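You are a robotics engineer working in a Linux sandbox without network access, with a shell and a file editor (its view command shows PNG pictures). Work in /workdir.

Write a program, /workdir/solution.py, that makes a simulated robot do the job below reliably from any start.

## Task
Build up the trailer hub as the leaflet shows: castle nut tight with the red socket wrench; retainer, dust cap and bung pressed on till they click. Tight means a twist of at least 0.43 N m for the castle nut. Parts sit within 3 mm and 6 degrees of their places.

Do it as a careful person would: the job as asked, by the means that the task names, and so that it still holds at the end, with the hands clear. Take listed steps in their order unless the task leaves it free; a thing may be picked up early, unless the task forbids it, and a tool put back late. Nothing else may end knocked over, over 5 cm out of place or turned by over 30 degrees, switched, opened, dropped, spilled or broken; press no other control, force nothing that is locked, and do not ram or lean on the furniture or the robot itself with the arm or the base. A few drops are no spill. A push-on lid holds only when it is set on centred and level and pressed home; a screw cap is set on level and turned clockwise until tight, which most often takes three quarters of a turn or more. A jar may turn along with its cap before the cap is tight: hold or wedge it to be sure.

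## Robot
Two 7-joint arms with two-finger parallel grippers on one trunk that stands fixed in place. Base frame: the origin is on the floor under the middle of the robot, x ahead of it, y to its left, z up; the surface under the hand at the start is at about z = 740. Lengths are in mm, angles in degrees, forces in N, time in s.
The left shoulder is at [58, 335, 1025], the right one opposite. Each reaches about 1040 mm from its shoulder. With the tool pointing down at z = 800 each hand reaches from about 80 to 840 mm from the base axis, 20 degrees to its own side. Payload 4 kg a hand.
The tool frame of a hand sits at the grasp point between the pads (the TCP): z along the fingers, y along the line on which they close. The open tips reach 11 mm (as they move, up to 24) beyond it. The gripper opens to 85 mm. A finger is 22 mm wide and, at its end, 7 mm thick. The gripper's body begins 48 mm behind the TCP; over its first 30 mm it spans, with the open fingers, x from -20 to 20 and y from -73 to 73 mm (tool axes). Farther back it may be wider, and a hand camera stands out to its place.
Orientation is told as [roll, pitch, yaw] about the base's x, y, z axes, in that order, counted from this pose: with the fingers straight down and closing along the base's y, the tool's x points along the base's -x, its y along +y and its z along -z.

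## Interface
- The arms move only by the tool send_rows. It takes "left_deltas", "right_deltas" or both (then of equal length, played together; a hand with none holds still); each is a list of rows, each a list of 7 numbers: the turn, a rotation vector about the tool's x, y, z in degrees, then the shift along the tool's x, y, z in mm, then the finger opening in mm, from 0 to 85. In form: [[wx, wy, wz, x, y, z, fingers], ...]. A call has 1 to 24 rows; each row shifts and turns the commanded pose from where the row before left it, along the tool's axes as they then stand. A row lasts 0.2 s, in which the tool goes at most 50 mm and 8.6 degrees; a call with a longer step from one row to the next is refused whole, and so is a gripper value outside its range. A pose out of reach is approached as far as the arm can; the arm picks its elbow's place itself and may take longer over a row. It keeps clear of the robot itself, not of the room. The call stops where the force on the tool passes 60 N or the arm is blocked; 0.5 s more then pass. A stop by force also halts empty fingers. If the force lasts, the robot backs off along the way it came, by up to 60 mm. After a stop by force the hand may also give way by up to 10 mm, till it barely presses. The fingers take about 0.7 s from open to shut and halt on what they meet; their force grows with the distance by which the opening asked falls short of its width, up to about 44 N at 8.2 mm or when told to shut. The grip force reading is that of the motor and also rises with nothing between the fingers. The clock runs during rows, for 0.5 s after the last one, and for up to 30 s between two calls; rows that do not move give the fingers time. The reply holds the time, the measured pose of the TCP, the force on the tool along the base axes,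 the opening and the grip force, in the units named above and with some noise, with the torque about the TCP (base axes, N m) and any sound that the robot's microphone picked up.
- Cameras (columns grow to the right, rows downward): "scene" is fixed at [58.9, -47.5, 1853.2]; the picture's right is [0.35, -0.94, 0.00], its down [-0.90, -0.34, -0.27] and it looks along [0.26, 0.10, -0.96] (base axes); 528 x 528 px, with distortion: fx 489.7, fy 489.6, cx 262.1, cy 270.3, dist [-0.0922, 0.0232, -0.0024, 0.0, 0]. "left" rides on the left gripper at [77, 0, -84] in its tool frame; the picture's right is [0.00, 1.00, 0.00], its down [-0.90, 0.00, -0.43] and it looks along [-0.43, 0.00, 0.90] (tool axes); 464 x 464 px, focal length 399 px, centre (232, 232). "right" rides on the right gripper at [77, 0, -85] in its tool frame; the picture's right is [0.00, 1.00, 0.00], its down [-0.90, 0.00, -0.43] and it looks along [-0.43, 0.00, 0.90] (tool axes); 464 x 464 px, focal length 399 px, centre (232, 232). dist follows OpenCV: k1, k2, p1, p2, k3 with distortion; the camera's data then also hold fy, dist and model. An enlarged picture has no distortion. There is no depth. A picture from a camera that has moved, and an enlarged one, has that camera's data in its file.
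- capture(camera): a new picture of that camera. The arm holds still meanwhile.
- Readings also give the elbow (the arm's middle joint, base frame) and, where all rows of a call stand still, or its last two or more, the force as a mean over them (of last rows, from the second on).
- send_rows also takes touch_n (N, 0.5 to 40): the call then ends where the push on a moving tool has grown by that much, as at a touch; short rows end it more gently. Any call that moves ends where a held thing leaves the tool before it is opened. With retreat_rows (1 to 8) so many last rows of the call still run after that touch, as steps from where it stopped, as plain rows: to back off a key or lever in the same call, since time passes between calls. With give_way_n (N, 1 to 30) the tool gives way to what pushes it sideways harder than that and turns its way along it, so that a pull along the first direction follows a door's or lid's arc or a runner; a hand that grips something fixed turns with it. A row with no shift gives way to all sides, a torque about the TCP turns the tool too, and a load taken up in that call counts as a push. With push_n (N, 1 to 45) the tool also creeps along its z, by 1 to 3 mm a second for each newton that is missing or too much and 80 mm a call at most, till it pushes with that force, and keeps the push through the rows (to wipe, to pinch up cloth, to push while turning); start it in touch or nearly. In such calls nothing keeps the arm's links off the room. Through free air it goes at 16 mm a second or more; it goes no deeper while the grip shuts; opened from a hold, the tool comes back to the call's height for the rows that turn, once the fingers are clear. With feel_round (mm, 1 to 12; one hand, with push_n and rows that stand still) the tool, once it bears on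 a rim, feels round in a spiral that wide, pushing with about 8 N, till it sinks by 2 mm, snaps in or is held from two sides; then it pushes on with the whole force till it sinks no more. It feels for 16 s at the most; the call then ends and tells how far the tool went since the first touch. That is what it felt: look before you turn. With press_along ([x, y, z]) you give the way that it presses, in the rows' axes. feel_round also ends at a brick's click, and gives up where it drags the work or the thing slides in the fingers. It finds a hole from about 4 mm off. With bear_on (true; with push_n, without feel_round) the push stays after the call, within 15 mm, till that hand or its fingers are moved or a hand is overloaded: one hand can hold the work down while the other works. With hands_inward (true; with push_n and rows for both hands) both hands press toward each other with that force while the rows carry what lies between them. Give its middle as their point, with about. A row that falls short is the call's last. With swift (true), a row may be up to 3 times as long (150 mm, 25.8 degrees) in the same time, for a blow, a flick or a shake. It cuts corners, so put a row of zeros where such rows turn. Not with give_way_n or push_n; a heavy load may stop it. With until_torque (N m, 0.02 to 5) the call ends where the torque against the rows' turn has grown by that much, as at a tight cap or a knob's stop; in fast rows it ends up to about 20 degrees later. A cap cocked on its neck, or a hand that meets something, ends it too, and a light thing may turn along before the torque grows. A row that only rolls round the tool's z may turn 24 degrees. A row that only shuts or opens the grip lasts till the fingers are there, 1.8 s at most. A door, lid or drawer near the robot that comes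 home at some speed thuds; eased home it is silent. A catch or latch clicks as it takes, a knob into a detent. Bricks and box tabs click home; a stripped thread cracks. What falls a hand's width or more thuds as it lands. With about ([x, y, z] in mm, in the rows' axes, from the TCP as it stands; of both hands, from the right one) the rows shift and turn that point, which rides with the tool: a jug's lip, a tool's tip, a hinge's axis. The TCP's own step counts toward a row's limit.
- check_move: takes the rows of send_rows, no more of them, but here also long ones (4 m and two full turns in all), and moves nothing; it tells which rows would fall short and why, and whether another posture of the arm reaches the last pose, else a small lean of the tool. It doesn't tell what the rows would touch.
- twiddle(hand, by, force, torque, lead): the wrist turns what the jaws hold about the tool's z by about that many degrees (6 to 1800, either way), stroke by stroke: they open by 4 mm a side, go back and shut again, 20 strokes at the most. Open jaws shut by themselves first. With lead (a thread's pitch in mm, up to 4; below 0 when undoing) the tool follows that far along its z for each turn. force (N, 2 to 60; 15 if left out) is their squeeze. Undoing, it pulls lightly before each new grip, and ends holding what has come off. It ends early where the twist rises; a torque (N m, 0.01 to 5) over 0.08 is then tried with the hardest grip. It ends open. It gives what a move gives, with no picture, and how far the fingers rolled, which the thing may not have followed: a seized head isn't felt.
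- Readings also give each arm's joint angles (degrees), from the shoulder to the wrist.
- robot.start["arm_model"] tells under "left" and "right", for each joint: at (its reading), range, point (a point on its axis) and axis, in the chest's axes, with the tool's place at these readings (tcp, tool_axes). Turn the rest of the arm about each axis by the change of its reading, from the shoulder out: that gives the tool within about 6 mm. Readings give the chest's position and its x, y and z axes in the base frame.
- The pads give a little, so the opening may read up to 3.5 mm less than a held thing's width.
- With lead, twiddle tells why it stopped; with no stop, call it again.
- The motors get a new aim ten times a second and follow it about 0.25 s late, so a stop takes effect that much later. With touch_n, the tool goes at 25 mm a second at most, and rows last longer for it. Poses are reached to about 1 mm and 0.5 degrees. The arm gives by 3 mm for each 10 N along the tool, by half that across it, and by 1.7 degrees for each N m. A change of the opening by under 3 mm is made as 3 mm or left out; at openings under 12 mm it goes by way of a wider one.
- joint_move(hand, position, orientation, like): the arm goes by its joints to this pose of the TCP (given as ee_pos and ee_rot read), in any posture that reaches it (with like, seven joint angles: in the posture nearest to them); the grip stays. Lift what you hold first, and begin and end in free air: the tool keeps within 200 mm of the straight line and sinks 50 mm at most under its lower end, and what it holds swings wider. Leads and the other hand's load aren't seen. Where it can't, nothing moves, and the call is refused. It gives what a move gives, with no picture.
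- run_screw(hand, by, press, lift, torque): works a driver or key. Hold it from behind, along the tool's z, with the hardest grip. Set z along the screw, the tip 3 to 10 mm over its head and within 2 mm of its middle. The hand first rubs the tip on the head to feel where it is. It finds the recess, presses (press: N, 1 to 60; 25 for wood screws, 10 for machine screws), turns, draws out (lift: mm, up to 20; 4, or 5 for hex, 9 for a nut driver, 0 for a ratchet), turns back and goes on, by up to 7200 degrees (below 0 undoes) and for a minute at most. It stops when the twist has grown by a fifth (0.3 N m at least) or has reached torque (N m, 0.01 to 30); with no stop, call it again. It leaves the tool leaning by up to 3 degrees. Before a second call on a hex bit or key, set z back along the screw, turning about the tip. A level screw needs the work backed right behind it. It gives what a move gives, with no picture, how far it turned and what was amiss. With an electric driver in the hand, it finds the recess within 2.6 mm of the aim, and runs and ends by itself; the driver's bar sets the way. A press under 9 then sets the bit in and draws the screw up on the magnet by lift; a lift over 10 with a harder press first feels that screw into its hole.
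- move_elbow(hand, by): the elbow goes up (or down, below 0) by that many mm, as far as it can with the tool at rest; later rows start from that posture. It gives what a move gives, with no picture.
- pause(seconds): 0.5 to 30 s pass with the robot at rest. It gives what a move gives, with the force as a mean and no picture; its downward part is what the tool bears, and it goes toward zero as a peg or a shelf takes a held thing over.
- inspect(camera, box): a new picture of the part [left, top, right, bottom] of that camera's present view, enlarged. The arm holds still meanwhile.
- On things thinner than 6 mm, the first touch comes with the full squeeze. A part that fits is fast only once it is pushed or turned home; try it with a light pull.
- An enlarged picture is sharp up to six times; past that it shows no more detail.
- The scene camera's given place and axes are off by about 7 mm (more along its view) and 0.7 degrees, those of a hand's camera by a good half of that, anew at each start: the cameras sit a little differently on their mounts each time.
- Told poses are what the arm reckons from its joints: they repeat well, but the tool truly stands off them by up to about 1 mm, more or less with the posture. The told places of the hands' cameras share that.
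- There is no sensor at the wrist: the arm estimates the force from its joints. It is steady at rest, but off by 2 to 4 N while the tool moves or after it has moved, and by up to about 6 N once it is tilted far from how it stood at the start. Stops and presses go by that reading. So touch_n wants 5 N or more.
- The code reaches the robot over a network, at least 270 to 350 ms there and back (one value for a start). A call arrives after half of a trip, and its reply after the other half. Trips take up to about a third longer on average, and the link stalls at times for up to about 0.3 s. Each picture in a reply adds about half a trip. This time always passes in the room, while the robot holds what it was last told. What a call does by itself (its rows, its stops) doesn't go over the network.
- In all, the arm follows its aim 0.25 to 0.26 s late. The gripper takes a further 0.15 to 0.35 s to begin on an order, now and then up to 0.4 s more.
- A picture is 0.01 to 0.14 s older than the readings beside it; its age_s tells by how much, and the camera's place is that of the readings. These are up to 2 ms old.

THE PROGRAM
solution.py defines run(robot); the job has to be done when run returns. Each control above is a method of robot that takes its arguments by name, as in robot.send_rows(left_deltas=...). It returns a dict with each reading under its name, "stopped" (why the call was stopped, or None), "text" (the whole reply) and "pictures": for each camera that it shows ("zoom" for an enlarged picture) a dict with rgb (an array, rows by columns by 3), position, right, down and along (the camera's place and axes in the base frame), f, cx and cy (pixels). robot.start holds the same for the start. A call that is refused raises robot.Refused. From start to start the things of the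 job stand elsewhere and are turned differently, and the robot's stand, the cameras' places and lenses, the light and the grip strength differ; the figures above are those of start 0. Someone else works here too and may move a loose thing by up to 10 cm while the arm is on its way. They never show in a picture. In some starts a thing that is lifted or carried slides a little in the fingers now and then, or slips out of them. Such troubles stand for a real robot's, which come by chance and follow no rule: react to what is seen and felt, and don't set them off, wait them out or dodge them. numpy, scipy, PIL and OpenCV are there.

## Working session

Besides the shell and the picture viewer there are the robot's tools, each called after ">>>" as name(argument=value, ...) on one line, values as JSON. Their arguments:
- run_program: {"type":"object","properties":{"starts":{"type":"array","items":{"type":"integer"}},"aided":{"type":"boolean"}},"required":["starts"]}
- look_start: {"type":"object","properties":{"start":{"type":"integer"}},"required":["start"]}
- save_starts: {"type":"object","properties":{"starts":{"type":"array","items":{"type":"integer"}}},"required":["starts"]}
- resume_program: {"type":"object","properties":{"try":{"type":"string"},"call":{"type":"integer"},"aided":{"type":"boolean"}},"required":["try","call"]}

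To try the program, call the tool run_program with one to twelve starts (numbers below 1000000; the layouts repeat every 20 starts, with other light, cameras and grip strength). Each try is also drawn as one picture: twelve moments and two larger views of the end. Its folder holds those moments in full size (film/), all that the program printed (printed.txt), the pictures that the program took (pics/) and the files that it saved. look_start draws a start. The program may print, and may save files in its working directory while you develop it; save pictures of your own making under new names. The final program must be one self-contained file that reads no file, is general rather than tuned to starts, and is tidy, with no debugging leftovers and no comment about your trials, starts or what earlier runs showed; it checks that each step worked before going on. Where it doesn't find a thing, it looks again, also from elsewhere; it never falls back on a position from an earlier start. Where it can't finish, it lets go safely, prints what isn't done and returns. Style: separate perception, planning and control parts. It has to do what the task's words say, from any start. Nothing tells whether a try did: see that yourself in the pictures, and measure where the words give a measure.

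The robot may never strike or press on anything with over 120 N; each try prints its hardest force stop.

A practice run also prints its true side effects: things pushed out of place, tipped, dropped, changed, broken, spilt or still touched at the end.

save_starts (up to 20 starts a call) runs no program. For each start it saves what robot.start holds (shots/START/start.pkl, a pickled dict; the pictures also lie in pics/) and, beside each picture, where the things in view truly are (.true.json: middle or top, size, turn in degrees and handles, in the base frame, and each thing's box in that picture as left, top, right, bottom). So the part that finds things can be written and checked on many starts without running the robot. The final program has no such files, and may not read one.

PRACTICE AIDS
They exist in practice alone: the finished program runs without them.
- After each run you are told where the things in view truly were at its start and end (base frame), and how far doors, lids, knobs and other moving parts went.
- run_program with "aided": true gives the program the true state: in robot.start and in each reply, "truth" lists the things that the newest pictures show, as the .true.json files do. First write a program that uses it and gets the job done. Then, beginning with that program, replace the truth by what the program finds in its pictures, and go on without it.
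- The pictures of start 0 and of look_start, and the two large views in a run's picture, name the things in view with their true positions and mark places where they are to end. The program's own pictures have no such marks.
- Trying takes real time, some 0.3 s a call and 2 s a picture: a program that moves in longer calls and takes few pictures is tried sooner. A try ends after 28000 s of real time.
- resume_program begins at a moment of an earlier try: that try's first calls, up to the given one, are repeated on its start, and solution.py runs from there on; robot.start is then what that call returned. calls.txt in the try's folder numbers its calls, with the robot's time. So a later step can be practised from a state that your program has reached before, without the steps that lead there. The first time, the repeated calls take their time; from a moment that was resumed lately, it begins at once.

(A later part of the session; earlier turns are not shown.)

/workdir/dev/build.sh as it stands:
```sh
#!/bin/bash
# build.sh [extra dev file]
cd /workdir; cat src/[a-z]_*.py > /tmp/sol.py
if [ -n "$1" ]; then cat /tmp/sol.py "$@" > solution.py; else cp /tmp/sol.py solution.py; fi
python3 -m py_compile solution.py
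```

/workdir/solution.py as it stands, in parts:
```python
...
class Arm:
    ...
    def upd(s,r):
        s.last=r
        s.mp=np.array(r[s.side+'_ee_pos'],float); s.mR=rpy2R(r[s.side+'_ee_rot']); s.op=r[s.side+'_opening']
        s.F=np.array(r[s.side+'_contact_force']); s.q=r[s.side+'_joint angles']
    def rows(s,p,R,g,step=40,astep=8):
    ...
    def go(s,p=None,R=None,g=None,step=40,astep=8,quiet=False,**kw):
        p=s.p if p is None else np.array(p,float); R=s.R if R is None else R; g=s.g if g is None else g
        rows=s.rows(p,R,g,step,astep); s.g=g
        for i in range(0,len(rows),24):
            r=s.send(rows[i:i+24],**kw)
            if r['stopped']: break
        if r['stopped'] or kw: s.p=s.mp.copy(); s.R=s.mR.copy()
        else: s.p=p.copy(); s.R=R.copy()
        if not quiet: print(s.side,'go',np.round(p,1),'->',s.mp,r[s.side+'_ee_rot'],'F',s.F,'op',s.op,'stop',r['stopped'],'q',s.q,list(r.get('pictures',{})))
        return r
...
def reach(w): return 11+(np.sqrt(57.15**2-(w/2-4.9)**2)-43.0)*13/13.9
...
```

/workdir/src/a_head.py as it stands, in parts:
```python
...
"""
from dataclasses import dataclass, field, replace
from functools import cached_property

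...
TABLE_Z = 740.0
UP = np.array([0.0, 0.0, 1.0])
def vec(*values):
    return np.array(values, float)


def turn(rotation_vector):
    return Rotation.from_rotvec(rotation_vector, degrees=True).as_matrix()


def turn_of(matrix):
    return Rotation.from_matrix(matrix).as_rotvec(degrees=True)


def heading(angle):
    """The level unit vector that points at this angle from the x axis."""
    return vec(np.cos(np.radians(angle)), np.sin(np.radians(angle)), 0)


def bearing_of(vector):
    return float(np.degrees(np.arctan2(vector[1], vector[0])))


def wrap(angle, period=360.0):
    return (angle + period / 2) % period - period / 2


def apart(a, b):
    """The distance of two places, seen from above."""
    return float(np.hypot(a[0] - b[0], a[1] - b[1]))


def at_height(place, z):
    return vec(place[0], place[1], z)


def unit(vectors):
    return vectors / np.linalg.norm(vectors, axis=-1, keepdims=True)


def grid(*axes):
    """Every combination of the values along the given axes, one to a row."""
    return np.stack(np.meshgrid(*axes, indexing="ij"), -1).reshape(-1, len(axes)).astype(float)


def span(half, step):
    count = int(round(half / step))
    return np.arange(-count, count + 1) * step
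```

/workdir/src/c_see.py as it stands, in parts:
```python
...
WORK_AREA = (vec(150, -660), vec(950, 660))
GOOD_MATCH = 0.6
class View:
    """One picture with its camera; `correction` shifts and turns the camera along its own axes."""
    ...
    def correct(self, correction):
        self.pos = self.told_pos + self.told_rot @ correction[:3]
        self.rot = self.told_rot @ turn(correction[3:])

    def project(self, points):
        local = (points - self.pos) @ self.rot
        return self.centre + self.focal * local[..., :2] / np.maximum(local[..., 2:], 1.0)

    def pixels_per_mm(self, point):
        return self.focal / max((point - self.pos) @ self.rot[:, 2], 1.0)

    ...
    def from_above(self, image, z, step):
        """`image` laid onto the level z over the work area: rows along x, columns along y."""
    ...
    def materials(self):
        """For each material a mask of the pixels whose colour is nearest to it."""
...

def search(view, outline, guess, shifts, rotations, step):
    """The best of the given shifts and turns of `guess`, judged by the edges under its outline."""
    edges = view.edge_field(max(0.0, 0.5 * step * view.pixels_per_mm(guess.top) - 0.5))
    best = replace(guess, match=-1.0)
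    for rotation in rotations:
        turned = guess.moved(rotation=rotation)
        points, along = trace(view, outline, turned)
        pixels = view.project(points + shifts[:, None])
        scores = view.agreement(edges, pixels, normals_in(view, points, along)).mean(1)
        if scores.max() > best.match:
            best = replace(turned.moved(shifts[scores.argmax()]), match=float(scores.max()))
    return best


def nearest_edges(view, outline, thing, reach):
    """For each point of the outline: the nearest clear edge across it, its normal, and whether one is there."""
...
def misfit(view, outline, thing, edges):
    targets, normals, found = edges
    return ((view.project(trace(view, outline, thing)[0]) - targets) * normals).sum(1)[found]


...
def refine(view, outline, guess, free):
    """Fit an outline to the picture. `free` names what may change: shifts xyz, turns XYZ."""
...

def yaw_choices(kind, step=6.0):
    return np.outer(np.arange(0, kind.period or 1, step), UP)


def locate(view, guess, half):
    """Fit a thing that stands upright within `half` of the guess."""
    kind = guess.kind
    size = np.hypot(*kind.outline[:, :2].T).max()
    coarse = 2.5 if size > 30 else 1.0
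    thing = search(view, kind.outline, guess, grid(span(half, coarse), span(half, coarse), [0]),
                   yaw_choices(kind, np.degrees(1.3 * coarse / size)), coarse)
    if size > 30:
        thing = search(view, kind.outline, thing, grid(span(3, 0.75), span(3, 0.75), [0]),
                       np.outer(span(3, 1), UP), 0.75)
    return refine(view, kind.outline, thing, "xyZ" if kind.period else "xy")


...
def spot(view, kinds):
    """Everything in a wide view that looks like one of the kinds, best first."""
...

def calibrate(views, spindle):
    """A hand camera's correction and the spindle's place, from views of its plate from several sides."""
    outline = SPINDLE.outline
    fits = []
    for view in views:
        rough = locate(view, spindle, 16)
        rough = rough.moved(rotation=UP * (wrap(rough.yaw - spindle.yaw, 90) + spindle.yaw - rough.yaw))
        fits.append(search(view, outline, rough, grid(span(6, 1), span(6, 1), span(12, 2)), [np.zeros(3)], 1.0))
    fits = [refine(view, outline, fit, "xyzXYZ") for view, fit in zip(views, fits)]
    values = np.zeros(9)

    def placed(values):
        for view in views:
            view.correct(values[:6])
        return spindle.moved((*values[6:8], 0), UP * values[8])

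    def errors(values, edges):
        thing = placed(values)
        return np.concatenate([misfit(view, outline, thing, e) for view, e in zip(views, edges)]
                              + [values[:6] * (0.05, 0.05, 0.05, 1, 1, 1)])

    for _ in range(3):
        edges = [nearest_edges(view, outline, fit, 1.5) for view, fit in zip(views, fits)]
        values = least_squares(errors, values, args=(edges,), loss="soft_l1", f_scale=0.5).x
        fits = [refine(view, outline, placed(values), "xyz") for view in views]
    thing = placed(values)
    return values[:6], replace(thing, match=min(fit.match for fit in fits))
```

View /tmp/m.png

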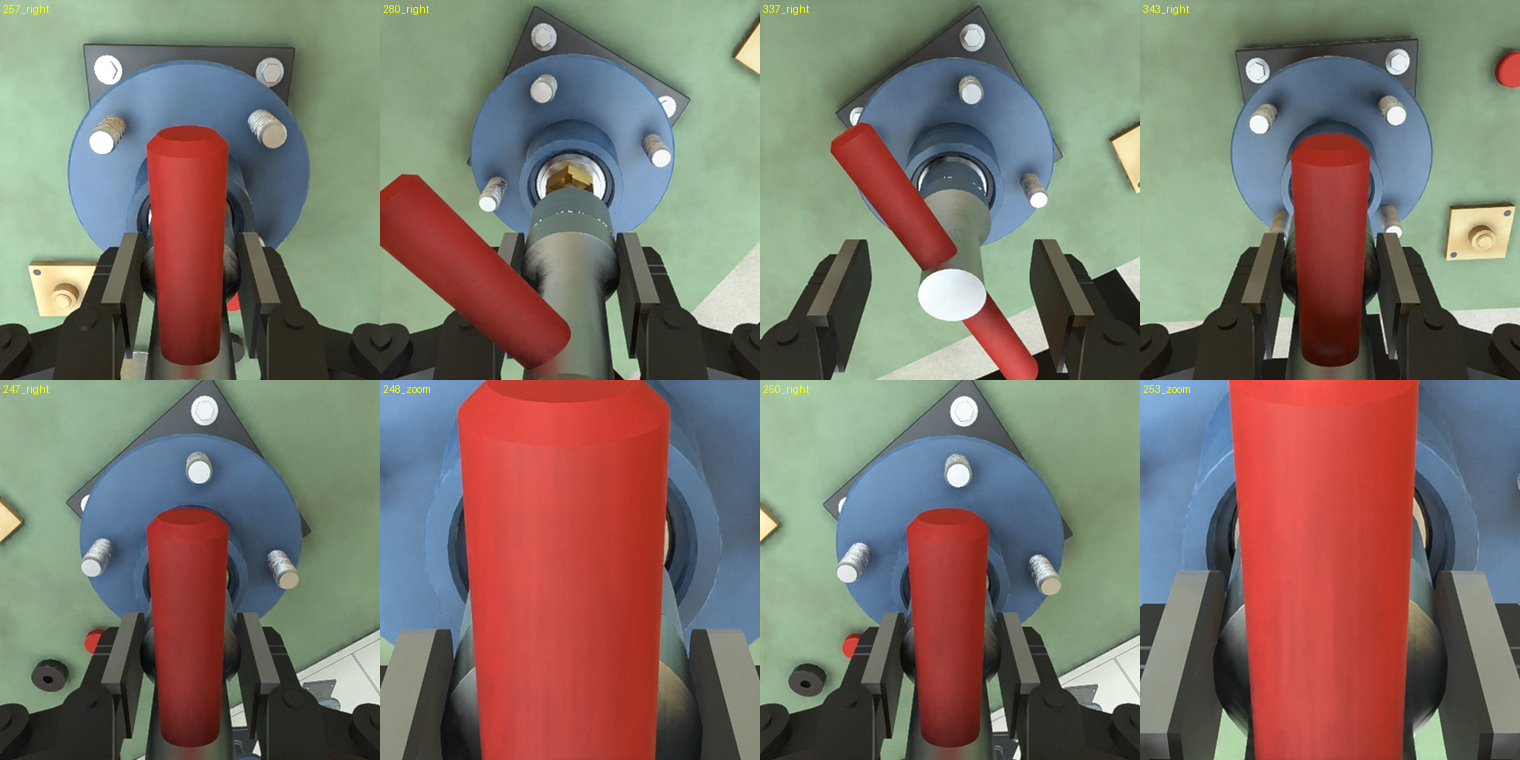

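```bash
cd /workdir/src && cat > b_things.py <<'E'
# ======================================================================================
# The things of the job
# ======================================================================================
# An outline lists points on a thing's edges, from the middle of its foot. A row holds the point,
# the edge's direction there and, where the edge is the side of a round rod, the rod's signed radius.

def ring(radius, z, centre=(0, 0), count=48, start=0.0, end=360.0):
    angles = np.radians(start + (end - start) * (np.arange(count) + 0.5) / count)
    cos, sin, zero = np.cos(angles), np.sin(angles), np.zeros(count)
    return np.stack([centre[0] + radius * cos, centre[1] + radius * sin, zero + z,
                     -sin, cos, zero, zero], 1)


def line(start, end, count, radius=0.0):
    points = np.linspace(start, end, count)
    along = np.tile(unit(points[-1] - points[0]), (count, 1))
    return np.column_stack([points, along, np.full(count, radius)])


def rod(start, end, count, radius):
    return np.vstack([line(start, end, count, radius), line(start, end, count, -radius)])


def around(outline, times):
    """The outline, repeated evenly about the upright axis."""
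    turns = [turn(UP * 360 * i / times) for i in range(times)]
    return np.vstack([np.column_stack([outline[:, :3] @ t.T, outline[:, 3:6] @ t.T, outline[:, 6]])
                      for t in turns])


def annulus(inner, outer, z):
    return np.vstack([ring(outer, z), ring(inner, z)])


@dataclass(frozen=True, eq=False)
class Kind:
    """What one thing looks like, and how it is held and fitted. Heights count from its foot."""
    name: str
    height: float
    bulk: tuple                   # (x, y, radius, height) of upright cylinders that enclose it
    outline: np.ndarray
    zones: tuple                  # (inner radius, outer radius, materials, share) as seen from above
    period: float = 0.0           # the turn after which it looks the same; 0 for a round thing
    stand: float = 0.0            # how far over the table it is laid out
    width: float = 0.0            # between the pads
    squeeze: float = 0.0          # the opening to ask for, to hold it
    tips: float = 0.0             # how low the finger tips reach when they hold it
    skew: float = 0.0             # its yaw less the hand's, when held
    held_outline: np.ndarray = None
    seat: float = 0.0             # the height of its place on the spindle, over the table
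    entry: float = 0.0            # it is well onto the spindle once it is this low
    press_opening: float = None   # the opening at which the finger tips bear on its top
    clicks: bool = False


SEAL = Kind(
    "grease seal", 8, ((0, 0, 25, 8),), annulus(17.06, 24.54, 8),
    ((0, 14, "table", 0.7), (18, 23.5, "brown", 0.8), (28, 33, "table", 0.6)),
    width=49, squeeze=45.5, tips=1.5, seat=50.5, entry=85)
LARGE_BEARING = Kind(
    "large bearing", 15, ((0, 0, 22, 15),), annulus(13.32, 17.1, 15),
    ((0, 11.5, "table dark", 0.8), (14, 16.5, "steel wood", 0.8), (18, 21.5, "wood gold", 0.35),
     (27, 32, "table", 0.6)),
    width=42.8, tips=1.5, seat=58.5, entry=85, press_opening=28)
HUB = Kind(
    "hub casting", 70,
    ((0, 0, 29, 70), (0, 0, 66, 33), (51, 0, 7, 61), (-51, 0, 7, 61), (0, 51, 7, 61), (0, -51, 7, 61)),
    np.vstack([annulus(23.44, 27.9, 70), around(ring(4.9, 60.3, (50.85, 0), 16), 4)]),
    ((22, 42, "blue", 0.7), (90, 100, "table", 0.4)),
    period=90, width=56.4, tips=45, skew=45, seat=50, entry=60)
SMALL_BEARING = Kind(
    "small bearing", 15, ((0, 0, 20, 15),), annulus(11.24, 18.63, 15),
    ((0, 9, "table", 0.8), (12, 14, "steel", 0.8), (14, 17.5, "steel", 0.9), (22, 26, "table", 0.75)),
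    width=38.8, tips=8, seat=100, entry=120, press_opening=19)
WASHER = Kind(
    "spindle washer", 4, ((0, 0, 17, 4),), annulus(9.16, 16.27, 4),
    ((10, 15.5, "steel", 0.8), (19, 26, "wood", 0.8)),
    stand=18, width=31.9, tips=0.7, seat=115, entry=128, press_opening=19)
NUT = Kind(
    "castle nut", 14, ((0, 0, 14, 14),),
    around(np.vstack([line((12.11, -4.5, 14), (12.11, 4.5, 14), 9), ring(8.28, 14, (0, 0), 5, -12, 12)]), 6),
    ((8.5, 12, "gold", 0.7), (17, 22, "table", 0.75)),
    period=60, width=24, tips=6, skew=30, seat=119.5, entry=134)
WRENCH = Kind(
    "red socket wrench", 78,
    ((0, 0, 18, 78),) + tuple((x, 0, 9, 76) for x in (-52, -38, -24, 24, 38, 52)),
    np.vstack([ring(11.12, 78), around(rod((16, 0, 68), (56, 0, 68), 14, 6.92), 2)]),
    ((0, 9, "steel wood dark table", 0.8), (14, 28, "red", 0.16), (40, 56, "red", 0.07)),
    period=180, width=35.5, tips=18, skew=206, seat=120, entry=126,
    held_outline=np.vstack([rod((18, 0, 68), (52, 0, 68), 20, 6.92), ring(18, 36, (0, 0), 20, -80, 10),
                            ring(18, 0, (0, 0), 20, -80, 20)]))
RETAINER = Kind(
    "nut retainer", 12, ((0, 0, 17.5, 12),), annulus(5.32, 16.88, 12),
    ((6.5, 16, "dark", 0.85), (20, 25, "table", 0.75)),
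    width=33.3, tips=2, seat=125, entry=134, press_opening=14, clicks=True)
CAP = Kind(
    "dust cap", 38, ((0, 0, 25, 38),), np.vstack([ring(19.63, 38), ring(8.89, 37)]),
    ((0, 6.5, "table dark black blue", 0.8), (9.5, 12, "steel", 0.85), (12, 18.5, "steel", 0.9),
     (21, 25, "steel dark", 0.2), (32, 38, "table", 0.5)),
    width=43.7, tips=14, seat=116, entry=122, press_opening=19, clicks=True)
BUNG = Kind(
    "rubber bung", 14, ((0, 0, 13, 14),), ring(12.97, 13.5, count=72),
    ((0, 11.5, "red", 0.95), (17, 22, "table", 0.85)),
    width=25.5, squeeze=22.5, tips=7.5, seat=149, entry=157, press_opening=0, clicks=True)
SPINDLE = Kind(
    "spindle", 143,
    ((0, 0, 13, 143), (0, 0, 23, 58), (0, 0, 72, 10))
    + tuple((x, y, 29, 18) for x in (-50, 50) for y in (-50, 50)),
    around(np.vstack([ring(9.4, 11.2, (54, 54), 24), line((70, -62, 10), (70, 62, 10), 12)]), 4),
    ((28, 62, "dark black", 0.8), (102, 112, "table", 0.5)), period=90)
SPINDLE_TIP = ring(3.5, SPINDLE.height, count=24)
STAND_RADIUS = 43
THREAD_PITCH = 2.0

PARTS = (SEAL, LARGE_BEARING, HUB, SMALL_BEARING, WASHER, NUT, RETAINER, CAP, BUNG)
LOOSE = PARTS + (WRENCH,)


@dataclass(frozen=True)
class Thing:
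    """A thing as it was seen: the middle of its foot, its axes, and how well it matched (0 to 1)."""
    kind: Kind
    pos: np.ndarray
    rot: np.ndarray = field(default_factory=lambda: np.eye(3))
    match: float = 0.0

    @property
    def yaw(self):
        return bearing_of(self.rot[:, 0])

    @property
    def axis(self):
        return self.rot[:, 2]

    @property
    def top(self):
        return self.pos + self.axis * self.kind.height

    def moved(self, shift=(0, 0, 0), rotation=(0, 0, 0), about=None):
        """Turned about a point (its top, if none is given) and shifted, along the frame's axes."""
        about, rot = self.top if about is None else about, turn(rotation)
        return replace(self, pos=about + rot @ (self.pos - about) + shift, rot=rot @ self.rot)

    def seen_from(self, pose):
        return replace(self, pos=(self.pos - pose.pos) @ pose.rot, rot=pose.rot.T @ self.rot)

    def carried_by(self, pose):
        return replace(self, pos=pose.pos + pose.rot @ self.pos, rot=pose.rot @ self.rot)


E
python3 - <<'E'
p='/workdir/src/c_see.py'; s=open(p).read()
s=s[:s.index('def calibrate(')]
s=s.replace('''    def project(self, points):
        local''','''    def seen_from(self, pose):
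        """This view, with its camera given in the frame of a hand."""
        view = copy(self)
        view.pos, view.rot = (self.pos - pose.pos) @ pose.rot, pose.rot.T @ self.rot
        return view

    def project(self, points):
        local''')
s=s.replace("def search(view, outline, guess, shifts, rotations, step):","def search(view, outline, guess, step, shifts, rotations=((0, 0, 0),), about=None):")
s=s.replace("turned = guess.moved(rotation=rotation)","turned = guess.moved(rotation=rotation, about=about)")
s=s.replace('''def yaw_choices(kind, step=6.0):
    return np.outer(np.arange(0, kind.period or 1, step), UP)


''','')
s=s.replace('''    thing = search(view, kind.outline, guess, grid(span(half, coarse), span(half, coarse), [0]),
                   yaw_choices(kind, np.degrees(1.3 * coarse / size)), coarse)
    if size > 30:
        thing = search(view, kind.outline, thing, grid(span(3, 0.75), span(3, 0.75), [0]),
                       np.outer(span(3, 1), UP), 0.75)
''','''    yaws = span(kind.period / 2, np.degrees(1.3 * coarse / size))
    thing = search(view, kind.outline, guess, coarse, level_shifts(half, coarse), np.outer(yaws, UP))
    if size > 30:
        thing = search(view, kind.outline, thing, 0.75, level_shifts(3, 0.75), np.outer(span(3, 1), UP))
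''')
s=s.replace('''def locate(view, guess, half):''','''def level_shifts(half, step):
    return grid(span(half, step), span(half, step), [0])


def locate(view, guess, half):''')
s+='''def locate_held(view, guess):
    """Fit a held thing in the hand's frame. It may have slid along the pads or swung between them."""
    kind = guess.kind
    outline = kind.outline if kind.held_outline is None else kind.held_outline
    pads = guess.pos + guess.axis * min(kind.tips + 8, kind.height)
    spins = span(15, 3) if kind.period else [0]
    free = "xyzZ" if kind.period else "xyz"
    steady = search(view, outline, guess, 0.75, grid(span(3, 0.75), span(1.5, 0.75), span(3, 0.75)),
                    grid([0], [0], spins))
    steady = refine(view, outline, steady, free)
    swung = search(view, outline, guess, 1.0, grid(span(8, 1), [0], span(12, 1.5) + 3),
                   grid([0], span(24, 3), spins[::2]), pads)
    swung = max((refine(view, outline, start, free + "Y") for start in (steady, swung)),
                key=lambda thing: thing.match)
    dbg('   held', steady.pos - guess.pos, round(steady.match, 2), 'swung', swung.pos - guess.pos, round(swung.match, 2), 'ang', round(angle_between(swung.axis, guess.axis), 1))
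    if swung.match > steady.match + 0.1 or (swung.match >= steady.match - 0.02
                                            and angle_between(swung.axis, steady.axis) > 3):
        return swung
    return steady


def locate_on_spindle(view, kind, axis):
    """Fit a part that is on the spindle, at its place or anywhere above it."""
    guess = Thing(kind, at_height(axis, TABLE_Z + kind.seat))
    heights = np.arange(-3, SPINDLE.height + 14 - kind.seat, 0.6)
    yaws = span(kind.period / 2, 1.5 if kind is HUB else 4)
    thing = search(view, kind.outline, guess, 0.5, grid([-0.5, 0, 0.5], [-0.5, 0, 0.5], heights),
                   np.outer(yaws, UP))
    thing = refine(view, kind.outline, thing, "xyzZ" if kind.period else "xyz")
    sight = unit(thing.top - view.pos)
    along = (axis[:2] - thing.pos[:2]) @ sight[:2] / (sight[:2] @ sight[:2])
    dbg('   on spindle', kind.name, thing.pos - guess.pos, round(thing.match, 2), 'along', round(along, 1), 'tilt', round(angle_between(refine(view, kind.outline, thing, "xyzXY").axis, UP), 1))
    return thing.moved(sight * np.clip(along, -3, 3))


def locate_tip(view, spindle, half):
    tip = search(view, SPINDLE_TIP, spindle, 0.3, level_shifts(half, 0.3))
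    return refine(view, SPINDLE_TIP, tip, "xy")


def calibrate(plates, tips, spindle):
    """A hand camera's correction and the spindle's place, from its plate and tip seen from all sides."""
    def placed(values):
        for view in plates + tips:
            view.correct(values[:6])
        return spindle.moved((*values[6:8], 0), UP * values[8])

    def solve(values, fits):
        edges = [(view, outline, nearest_edges(view, outline, fit, 1.5)) for view, outline, fit in fits]

        def errors(trial):
            thing = placed(trial)
            return np.concatenate([misfit(view, outline, thing, found) / view.pixels_per_mm(thing.pos)
                                   for view, outline, found in edges]
                                  + [trial[:6] * (0.03, 0.03, 0.03, 1, 1, 1)])

        return least_squares(errors, values, loss="soft_l1", f_scale=0.4).x

    fits = []
    for view in plates:
        fit = search(view, SPINDLE.outline, spindle, 2.0, grid(span(20, 2), span(20, 2), span(12, 4)),
                     np.outer(span(3, 1.5), UP))
        fit = search(view, SPINDLE.outline, fit, 0.7, grid(span(3, 0.7), span(3, 0.7), span(4, 1)))
        fits.append((view, SPINDLE.outline, refine(view, SPINDLE.outline, fit, "xyzXYZ")))
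    values = solve(np.zeros(9), fits)
    for _ in range(2):
        thing = placed(values)
        fits = ([(view, SPINDLE.outline, refine(view, SPINDLE.outline, thing, "xyz")) for view in plates]
                + [(view, SPINDLE_TIP, locate_tip(view, thing, 2.4)) for view in tips])
        values = solve(values, [entry for entry in fits if entry[2].match > 0.5])
    thing = placed(values)
    dbg('   calib', values, [round(f.match, 2) for _, _, f in fits], [locate_tip(v, thing, 2.4).pos[:2] - thing.pos[:2] for v in tips])
    return values[:6], replace(thing, match=float(np.mean([fit.match for _, _, fit in fits])))


def leaflet_foot(views, behind_x):
    """The two ends of the line on which the leaflet stands, or None."""
    step = 4.0
    table, light = (np.max([view.from_above(view.materials[name], TABLE_Z, step) for view in views], axis=0)
                    > 0.5 for name in ("table", "steel"))
    sheet = (light & ~table).astype(np.uint8)
    sheet[:max(0, int((behind_x - WORK_AREA[0][0]) / step))] = 0
    sheet = cv2.morphologyEx(sheet, cv2.MORPH_CLOSE, np.ones((3, 3), np.uint8))
    contours = cv2.findContours(sheet, cv2.RETR_EXTERNAL, cv2.CHAIN_APPROX_SIMPLE)[0]
    largest = max(contours, key=cv2.contourArea, default=None)
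    if largest is None or cv2.contourArea(largest) * step ** 2 < 15000:
        return None
    corners = WORK_AREA[0] + step * cv2.approxPolyDP(cv2.convexHull(largest), 3, True)[:, 0, ::-1]
    edges = [(a, b) for a, b in zip(corners, np.roll(corners, 1, axis=0))
             if a[0] + b[0] < 2 * corners[:, 0].mean()]
    return max(edges, key=lambda edge: abs(edge[0][1] - edge[1][1]), default=None)


'''
open(p,'w').write(s)
p='/workdir/src/a_head.py'; s=open(p).read()
s=s.replace("from dataclasses","from copy import copy\nfrom dataclasses")
s=s.replace('''def grid(''','''def angle_between(a, b):
    return float(np.degrees(np.arccos(np.clip(a @ b, -1, 1))))


def grid(''')
open(p,'w').write(s)
E
cat > d_plan.py <<'E'
# ======================================================================================
# Planning
# ======================================================================================

HAND_DOWN = np.diag([-1.0, 1.0, -1.0])
TRAVEL_Z = 960.0
WRIST_TO_TCP = 309.5
UPPER_ARM = 420.8
ROLL_RANGE = (18.0, 332.0)
PALM_DEPTH = 46.0
FINGER_ROOM = 20.0


@dataclass(frozen=True)
class Pose:
    """A hand's pose: the yaw counts on through full turns, the lean is a turn about the hand's axes."""
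    pos: np.ndarray
    yaw: float
    lean: np.ndarray = field(default_factory=lambda: np.zeros(3))

    @property
    def rot(self):
        return turn(UP * self.yaw) @ HAND_DOWN @ turn(self.lean)

    def shifted(self, shift):
        return replace(self, pos=self.pos + shift)

    def at(self, z):
        return replace(self, pos=at_height(self.pos, z))

    def leaned(self, angle):
        return replace(self, lean=vec(0, angle, 0))

    def towards(self, other, share):
        return Pose(self.pos + share * (other.pos - self.pos), self.yaw + share * (other.yaw - self.yaw),
                    self.lean + share * (other.lean - self.lean))


@dataclass(frozen=True)
class Reach:
    """Where one arm works at ease. A roll is the wrist's turn, from one end of its range."""
    sign: int

    @property
    def shoulder(self):
        return vec(58, 335 * self.sign, 1025)

    def azimuth(self, place):
        return bearing_of(place[:2] - self.shoulder[:2])

    def pose(self, pos, roll):
        return Pose(np.asarray(pos, float), self.azimuth(pos) + self.sign * roll)

    def roll(self, pose):
        return self.sign * (pose.yaw - self.azimuth(pose.pos))

    def yaws(self, place, yaw, period):
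        """The yaws within the wrist's range that equal `yaw` up to the period."""
        choices = yaw % period + period * np.arange(-720 // period, 720 // period)
        rolls = self.sign * (choices - self.azimuth(place))
        return choices[(rolls >= ROLL_RANGE[0]) & (rolls <= ROLL_RANGE[1])]

    def nearest_yaw(self, place, yaw, period, roll=180.0):
        wanted = self.pose(place, roll).yaw
        return float(min(self.yaws(place, yaw, period), key=lambda choice: abs(choice - wanted)))

    def allows(self, pose):
        """The arm is neither stretched nor folded, and the elbow stays ahead of the shoulder."""
        wrist = pose.pos - WRIST_TO_TCP * pose.rot[:, 2] - self.shoulder
        return 266 <= np.linalg.norm(wrist) <= 722 and np.linalg.norm(wrist - UPPER_ARM * UP) >= 350

    def eased(self, pose, most=28.0):
        """The pose with the least change of lean that the arm allows, or None."""
        for change in sorted(span(most, 1.0), key=abs):
            if self.allows(pose.leaned(pose.lean[1] + change)):
                return pose.leaned(pose.lean[1] + change)
        return None

    def swing(self, start, end, share):
        """A pose on the way from start to end, along an arc about the shoulder."""
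        azimuth, radius = (1 - share) * self.polar(start.pos) + share * self.polar(end.pos)
        between = start.towards(end, share)
        return replace(between, pos=at_height(self.shoulder + radius * heading(azimuth), between.pos[2]))

    def polar(self, place):
        return vec(self.azimuth(place), apart(place, self.shoulder))

    @property
    def rest(self):
        return self.pose(vec(430, 560 * self.sign, 1050), 180)

    def lookouts(self, round_number):
        """Poses from which the hand's camera covers this arm's half of the table; each round has others."""
        shift = (0, 70, -60)[round_number % 3]
        places = ((450, 390, 1060, 0), (600, 390, 1100, 25.5), (600, 130, 1100, 25.5), (450, 130, 1060, 0))
        return [Pose(vec(x + abs(shift) / 2, self.sign * (y + shift), z), self.sign * 180.0).leaned(lean)
                for x, y, z, lean in places]


def finger_reach(opening):
    """How far the finger tips stand out beyond the TCP; they move on an arc as they close."""
    return 11 + (np.sqrt(57.15 ** 2 - (opening / 2 - 4.9) ** 2) - 43) * 13 / 13.9


def cylinders_of(thing):
    """Rows of x, y, top z and radius."""
    bulk = np.array(thing.kind.bulk, float)
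    return np.column_stack([thing.pos + bulk[:, [0, 1, 3]] @ turn(UP * thing.yaw).T, bulk[:, 2]])


def leaflet_cylinders(foot):
    """The leaflet as a sheet that leans back from its foot line."""
    start, end = (at_height(corner, TABLE_Z) for corner in sorted(foot, key=lambda corner: corner[1]))
    slope = UP + 0.45 * unit(np.cross(end - start, UP))
    points = np.linspace(start, end, 30)[:, None] + np.linspace(5, 265, 14)[:, None] * slope
    return np.column_stack([points.reshape(-1, 3), np.full(30 * 14, 8.0)])


def clearance(pose, opening, cylinders):
    """The least gap between the open hand and the cylinders."""
    half = opening / 2
    boxes = np.array([(-12, 12, half + 14, finger_reach(opening) + 3), (-17, 17, half + 30, -18),
                      (-21, 21, max(65, half + 35), -45), (-56, 100, 25, -80), (-42, 42, 42, -92),
                      (30, 82, 52, -126)])
    back, front, side, bottom = boxes.T[:, :, None]
    x, y, z = ((cylinders[:, :3] - pose.pos) @ pose.rot).T
    beside = np.hypot(np.maximum(np.maximum(back - x, x - front), 0), np.maximum(np.abs(y) - side, 0))
    return float(np.maximum(beside - cylinders[:, 3], z - bottom).min())


def grasp_pose(thing, yaw, lean):
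    """The pose in which the finger tips close on the thing at the height that suits it."""
    kind = thing.kind
    pose = Pose(thing.pos, yaw).leaned(lean)
    tips = thing.pos + UP * (kind.tips + 11 * abs(np.sin(np.radians(lean))))
    return replace(pose, pos=tips - finger_reach(kind.width) * pose.rot[:, 2])


def grasp_choices(reach, thing, cylinders):
    """The grasps that an arm can make, as (merit, pose): roomy, upright and at ease is best."""
    kind = thing.kind
    period = kind.period or 10
    wanted = thing.yaw - kind.skew if kind.period else reach.pose(thing.pos, 180).yaw
    choices = []
    for yaw in reach.yaws(thing.pos, wanted, period):
        poses = (grasp_pose(thing, yaw, lean) for lean in sorted(span(18, 1.0), key=abs))
        pose = next((pose for pose in poses if reach.allows(pose)), None)
        if pose is None or reach.eased(pose.at(TRAVEL_Z)) is None:
            continue
        gap = clearance(pose, kind.width + FINGER_ROOM, cylinders)
        merit = (min(gap, 25) + 3 * min(gap - 6, 0) - 1.2 * abs(pose.lean[1])
                 - 0.02 * abs(reach.roll(pose) - 180) - 0.02 * abs(apart(thing.pos, reach.shoulder) - 480))
        choices.append((merit, pose))
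    return choices


def carrying_pose(hold, foot, yaw):
    """The pose in which a held thing stands upright with its foot at the given place."""
    pose = Pose(foot, yaw).leaned(np.degrees(np.arctan2(hold.axis[0], -hold.axis[2])))
    return replace(pose, pos=foot - pose.rot @ hold.pos)


def skew_of(hold):
    """A held thing's yaw less the hand's."""
    return hold.carried_by(carrying_pose(hold, np.zeros(3), 0.0)).yaw


E
cat > e_control.py <<'E'
# ======================================================================================
# Control
# ======================================================================================

class Trouble(Exception):
    """A step can't be done."""


class Slipped(Trouble):
    """The held thing has left the fingers."""


class Arm:
    """One arm with its gripper and camera. `pose` is where it is, `aim` where it was last sent."""

    def __init__(self, robot, side):
        self.robot, self.side = robot, side
        self.reach = Reach(1 if side == "left" else -1)
        self.correction = np.zeros(6)
        self.asked_opening = 85.0
        self.clicked = False
        self.read(robot.start)
        self.aim = self.pose
        self.mount = View(robot.start["pictures"][side]).seen_from(self.pose)

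    # ---- readings and pictures

    def read(self, reply):
        def reading(name):
            return np.asarray(reply[f"{self.side}_{name}"], float)

        self.joints, self.force = reading("joint angles"), reading("contact_force")
        self.twist, self.opening = float(reading("moment")[2]), float(reading("opening"))
        self.clicked |= any(line.startswith("heard") and ("snap" in line or "click" in line)
                            for line in reply.get("text", "").splitlines())
        pos, turned = reading("ee_pos"), Rotation.from_euler("xyz", reading("ee_rot"), degrees=True)
        rough_yaw = self.reach.pose(pos, 175 - self.joints[6]).yaw
        yaw = rough_yaw + wrap(2 * np.degrees(np.arctan2(*turned.as_quat()[2:])) - rough_yaw)
        self.pose = Pose(pos, yaw, turn_of(Pose(pos, yaw).rot.T @ turned.as_matrix() @ HAND_DOWN))

    def look(self):
        return View(self.robot.capture(camera=self.side)["pictures"][self.side], self.correction)

    def look_at(self, point, radius):
        """An enlarged picture of what lies within the radius of a point."""
        local = (point - self.pose.pos) @ self.pose.rot
        size = self.mount.rgb.shape[0]
        half = min((radius + 7) * self.mount.pixels_per_mm(local), size / 2)
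        middle = np.clip(self.mount.project(local), half, size - half)
        box = [int(round(value)) for value in (*(middle - half), *(middle + half))]
        return View(self.robot.inspect(camera=self.side, box=box)["pictures"]["zoom"], self.correction)

    # ---- plain moves

    def take_reply(self, reply):
        """Note a reply. Tells whether the call was stopped."""
        self.read(reply)
        stopped = reply.get("stopped")
        if stopped:
            self.aim = self.pose
            dbg('   stop', self.pose.pos, self.force, stopped[:90]) if 'as much as was asked' not in stopped else None
        if stopped and "left the tool" in stopped:
            raise Slipped("it slipped from the fingers")
        return bool(stopped)

    def send(self, rows, **options):
        rows = [[float(value) for value in (*row, self.asked_opening)] for row in rows]
        return self.take_reply(self.robot.send_rows(**{f"{self.side}_deltas": rows}, **options))

    def follow(self, path, step=45.0, turn_step=8.0, **options):
        """Go along path(0..1) in rows no longer than the steps. Tells whether it was stopped."""
        samples = [path(share) for share in np.linspace(0, 1, 9)]
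        longest = max(max(np.linalg.norm(b.pos - a.pos) / step,
                          np.linalg.norm(turn_of(a.rot.T @ b.rot)) / turn_step)
                      for a, b in zip(samples, samples[1:]))
        poses = [path(share) for share in np.linspace(0, 1, max(1, int(np.ceil(8 * longest))) + 1)]
        rows = [(*turn_of(a.rot.T @ b.rot), *((b.pos - a.pos) @ a.rot)) for a, b in zip(poses, poses[1:])]
        for first in range(0, len(rows), 24):
            self.aim = poses[min(first + 24, len(rows))]
            if self.send(rows[first:first + 24], **options):
                return True
        return False

    def move(self, target, **options):
        return self.follow(partial(self.aim.towards, target), **options)

    def feel_to(self, target, touch=8.0, step=4.0):
        """Move gently till the hand touches something. Tells whether it did."""
        return self.move(target, step=step, touch_n=touch)

    def settle(self, target, within=0.35):
        """Trim away what is left between the hand and a target close by, in free air."""
        for _ in range(4):
            self.aim = self.pose
            if (apart(self.pose.pos, target.pos) < within and abs(self.pose.pos[2] - target.pos[2]) < 2 * within
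                    and np.linalg.norm(turn_of(self.pose.rot.T @ target.rot)) < 1.5 * within):
                break
            self.move(target)
        self.aim = target

    def set_fingers(self, opening):
        self.asked_opening = opening
        self.send([np.zeros(6)])

    def rise(self, z=TRAVEL_Z, step=30.0):
        """Go straight up to at least this height, leaning only as far as the reach asks for."""
        for _ in range(3):
            if self.pose.pos[2] > z - 4:
                return
            target = self.aim.at(z)
            self.move(self.reach.eased(target) or target, step=step)
            self.aim = self.pose

    def travel(self, target):
        """Go over everything on the table to a pose that lies at least as high as TRAVEL_Z."""
        self.rise(min(target.pos[2], TRAVEL_Z + 30))
        for _ in range(3):
            self.follow(partial(self.reach.swing, self.pose, target))
            missed = np.linalg.norm(self.pose.pos - target.pos) > 10 or abs(self.pose.yaw - target.yaw) > 5
            if not missed and abs(self.joints[2]) < 75:
                return
            dbg('   posture', self.pose.pos, target.pos, self.joints)
            self.straighten()
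        if missed:
            raise Trouble(f"the {self.side} arm doesn't get to {np.round(target.pos)}")

    def straighten(self):
        """Bring the elbow back over the line from shoulder to hand."""
        azimuth = self.reach.azimuth(self.pose.pos)
        roll = float(np.clip(self.reach.roll(self.pose), *ROLL_RANGE))
        pose = self.reach.pose(at_height(self.reach.shoulder + 470 * heading(azimuth), 1080), roll)
        try:
            self.take_reply(self.robot.joint_move(
                hand=self.side, position=pose.pos.tolist(), orientation=[0.0, 0.0, float(wrap(pose.yaw))],
                like=[-self.reach.sign * azimuth, 25.0, 0.0, 70.0, 0.0, 85.0, 180 - roll]))
        except self.robot.Refused:
            pass
        self.aim = self.pose

    def park(self):
        if np.linalg.norm(self.pose.pos - self.reach.rest.pos) > 15:
            self.travel(self.reach.rest)

    # ---- moves in contact

    def feel_for_hole(self, width, push=10.0):
        """Feel round on a rim till the held thing sinks in."""
        self.send([np.zeros(6)] * 4, push_n=push, feel_round=width, press_along=(-UP @ self.pose.rot).tolist())
        self.aim = self.pose

    def press(self, force, until_click=False):
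        """Push straight down from a touch, giving way sideways, till nothing yields any more at this force.

        Gives the height of the hand under the load, and comes back off it.
        """
        start, idle = self.aim, self.force
        self.clicked = False
        for _ in range(30):
            before, load = self.pose.pos[2], self.force - idle
            sideways = np.clip(0.35 * load[:2], -2, 2)
            deeper = np.clip((force - load[2]) / 1.4, 0.5, 5)
            stopped = self.move(self.aim.shifted((*sideways, -deeper)))
            dbg('     press', self.pose.pos, self.force, self.opening, self.clicked) if VERBOSE else None
            at_rest = self.force[2] - idle[2] > force - 2 and before - self.pose.pos[2] < 0.3
            if stopped or at_rest or (until_click and self.clicked) or start.pos[2] - self.pose.pos[2] > 35:
                break
        lowest = self.pose.pos[2]
        dbg('   pressed', self.pose.pos, self.force, self.opening, self.clicked)
        self.move(start.shifted(5 * UP), step=10.0)
        self.aim = self.pose
        return lowest

    def turn_about(self, axis, angle, **options):
        """Turn the hand about the upright line through a place."""
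        start = self.aim

        def path(share):
            offset = turn(UP * angle * share) @ (start.pos - axis)
            return replace(start, pos=axis + offset, yaw=start.yaw + angle * share)

        return self.follow(path, **options)

    def twiddle(self, angle, force):
        """Turn a nut clockwise in the fingers, stroke by stroke. Gives how far they turned."""
        reply = self.robot.twiddle(hand=self.side, by=float(angle), force=force, lead=THREAD_PITCH)
        self.read(reply)
        self.aim, self.asked_opening = self.pose, min(85.0, self.opening)
        dbg('   twiddle', self.pose.pos, self.pose.lean, self.joints[6], {k: v for k, v in reply.items() if not k.startswith(('left', 'right', 'chest', 'text', 'pictures', 'truth'))})
        return abs(float(reply.get("fingers rolled", 0.0)))


E
sed -i 's/from functools import cached_property/from functools import cached_property, partial/' a_head.py
cat > f_job.py <<'E'
# ======================================================================================
# The job
# ======================================================================================

TIGHT_TWIST = 0.85
SEAT_SLACK = 2.0


class Scene:
    """What is known about the table."""

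    def __init__(self):
        self.loose = {}
        self.fitted = []
        self.spindle = None
        self.fixtures = {}
        self.mistaken = []

    def wanted(self):
        return [kind for kind in LOOSE if all(part.kind is not kind for part in self.fitted)]

    def note(self, sightings, least=0.3):
        """Take the best sighting of each kind; one place holds one thing only."""
        accepted = []
        for thing in sorted(sightings, key=lambda sighting: -sighting.match):
            taken = any(other.kind is thing.kind or self.covers(other, thing.pos) for other in accepted)
            mistaken = any(other.kind is thing.kind and apart(other.pos, thing.pos) < 12 for other in self.mistaken)
            on_spindle = self.spindle is not None and apart(thing.pos, self.spindle.pos) < 70
            known = self.loose.get(thing.kind)
            doubtful = thing.match < least or (known and apart(known.pos, thing.pos) > 15 and thing.match < 0.5)
            if not (taken or mistaken or on_spindle or doubtful):
                accepted.append(thing)
                self.loose[thing.kind] = thing
        if WASHER in self.loose:
            self.fixtures["stand"] = np.array([[*(self.loose[WASHER].pos + 4 * UP), STAND_RADIUS]])
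        return [thing.kind for thing in accepted]

    @staticmethod
    def covers(thing, place):
        return any(apart(cylinder, place) < cylinder[3] + 5 for cylinder in cylinders_of(thing))

    def obstacles(self, kind):
        """Everything that the hand must keep clear of while it takes this kind."""
        things = [self.spindle, *self.fitted, *(thing for thing in self.loose.values() if thing.kind is not kind)]
        fixtures = [rows for name, rows in self.fixtures.items() if not (name == "stand" and kind is WASHER)]
        return np.vstack([cylinders_of(thing) for thing in things] + fixtures)

    @property
    def stack_top(self):
        return max(thing.top[2] for thing in (self.spindle, *self.fitted))


class Job:
    def __init__(self, robot):
        self.arms = [Arm(robot, "left"), Arm(robot, "right")]
        self.arm = self.arms[0]
        self.scene = Scene()
        self.axes = {}
        self.hold = None
        self.origin = None
        self.surveys = 0

    def use(self, arm):
        """One arm works at a time; the other waits at its side."""
        for other in self.arms:
            if other is not arm:
                other.park()
        self.arm = arm

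    @property
    def axis(self):
        """The spindle's axis, as the working arm measures it."""
        return self.axes[self.arm.side]

    # ---- getting to know the table

    def survey(self):
        """Look over the whole table with both hands' cameras."""
        views = []
        for arm in sorted(self.arms, key=lambda arm: arm is not self.arm):
            self.use(arm)
            for pose in arm.reach.lookouts(self.surveys):
                arm.travel(pose)
                views.append(arm.look())
        self.surveys += 1
        if self.scene.spindle is None:
            plates = [thing for view in views for thing in spot(view, [SPINDLE]) if thing.match > 0.6]
            self.scene.spindle = max(plates, key=lambda thing: thing.match, default=None)
        if self.scene.spindle is not None and "leaflet" not in self.scene.fixtures:
            foot = leaflet_foot(views, self.scene.spindle.pos[0])
            dbg('leaflet', foot)
            if foot is not None:
                self.scene.fixtures["leaflet"] = leaflet_cylinders(foot)
        self.scene.note([thing for view in views for thing in spot(view, self.scene.wanted())])
        dbg('survey', [(k.name[:6], round(t.match, 2), err(t)) for k, t in self.scene.loose.items()])

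    def measure_spindle(self, arm):
        """Calibrate an arm's camera on the spindle, and measure the spindle's axis with it."""
        self.use(arm)
        spindle = self.scene.spindle
        for rolls in ((60, 300, 180), (90, 270, 170)):
            plates, tips = [], []
            for roll in rolls:
                pose = arm.reach.pose(at_height(spindle.pos, TRAVEL_Z), roll)
                arm.travel(pose.shifted(15 * pose.rot[:, 0]))
                plates.append(arm.look())
                tips.append(arm.look_at(spindle.top, 16))
            correction, found = calibrate(plates, tips, spindle)
            tip = locate_tip(tips[-1], found, 1.8)
            if found.match > GOOD_MATCH:
                arm.correction, self.scene.spindle = correction, found
                self.axes[arm.side] = (found.pos + tip.pos) / 2 if tip.match > GOOD_MATCH else found.pos
                dbg('axis', arm.side, self.axes[arm.side], found.yaw)
                return
        raise Trouble("the spindle can't be measured")

    def prepare(self):
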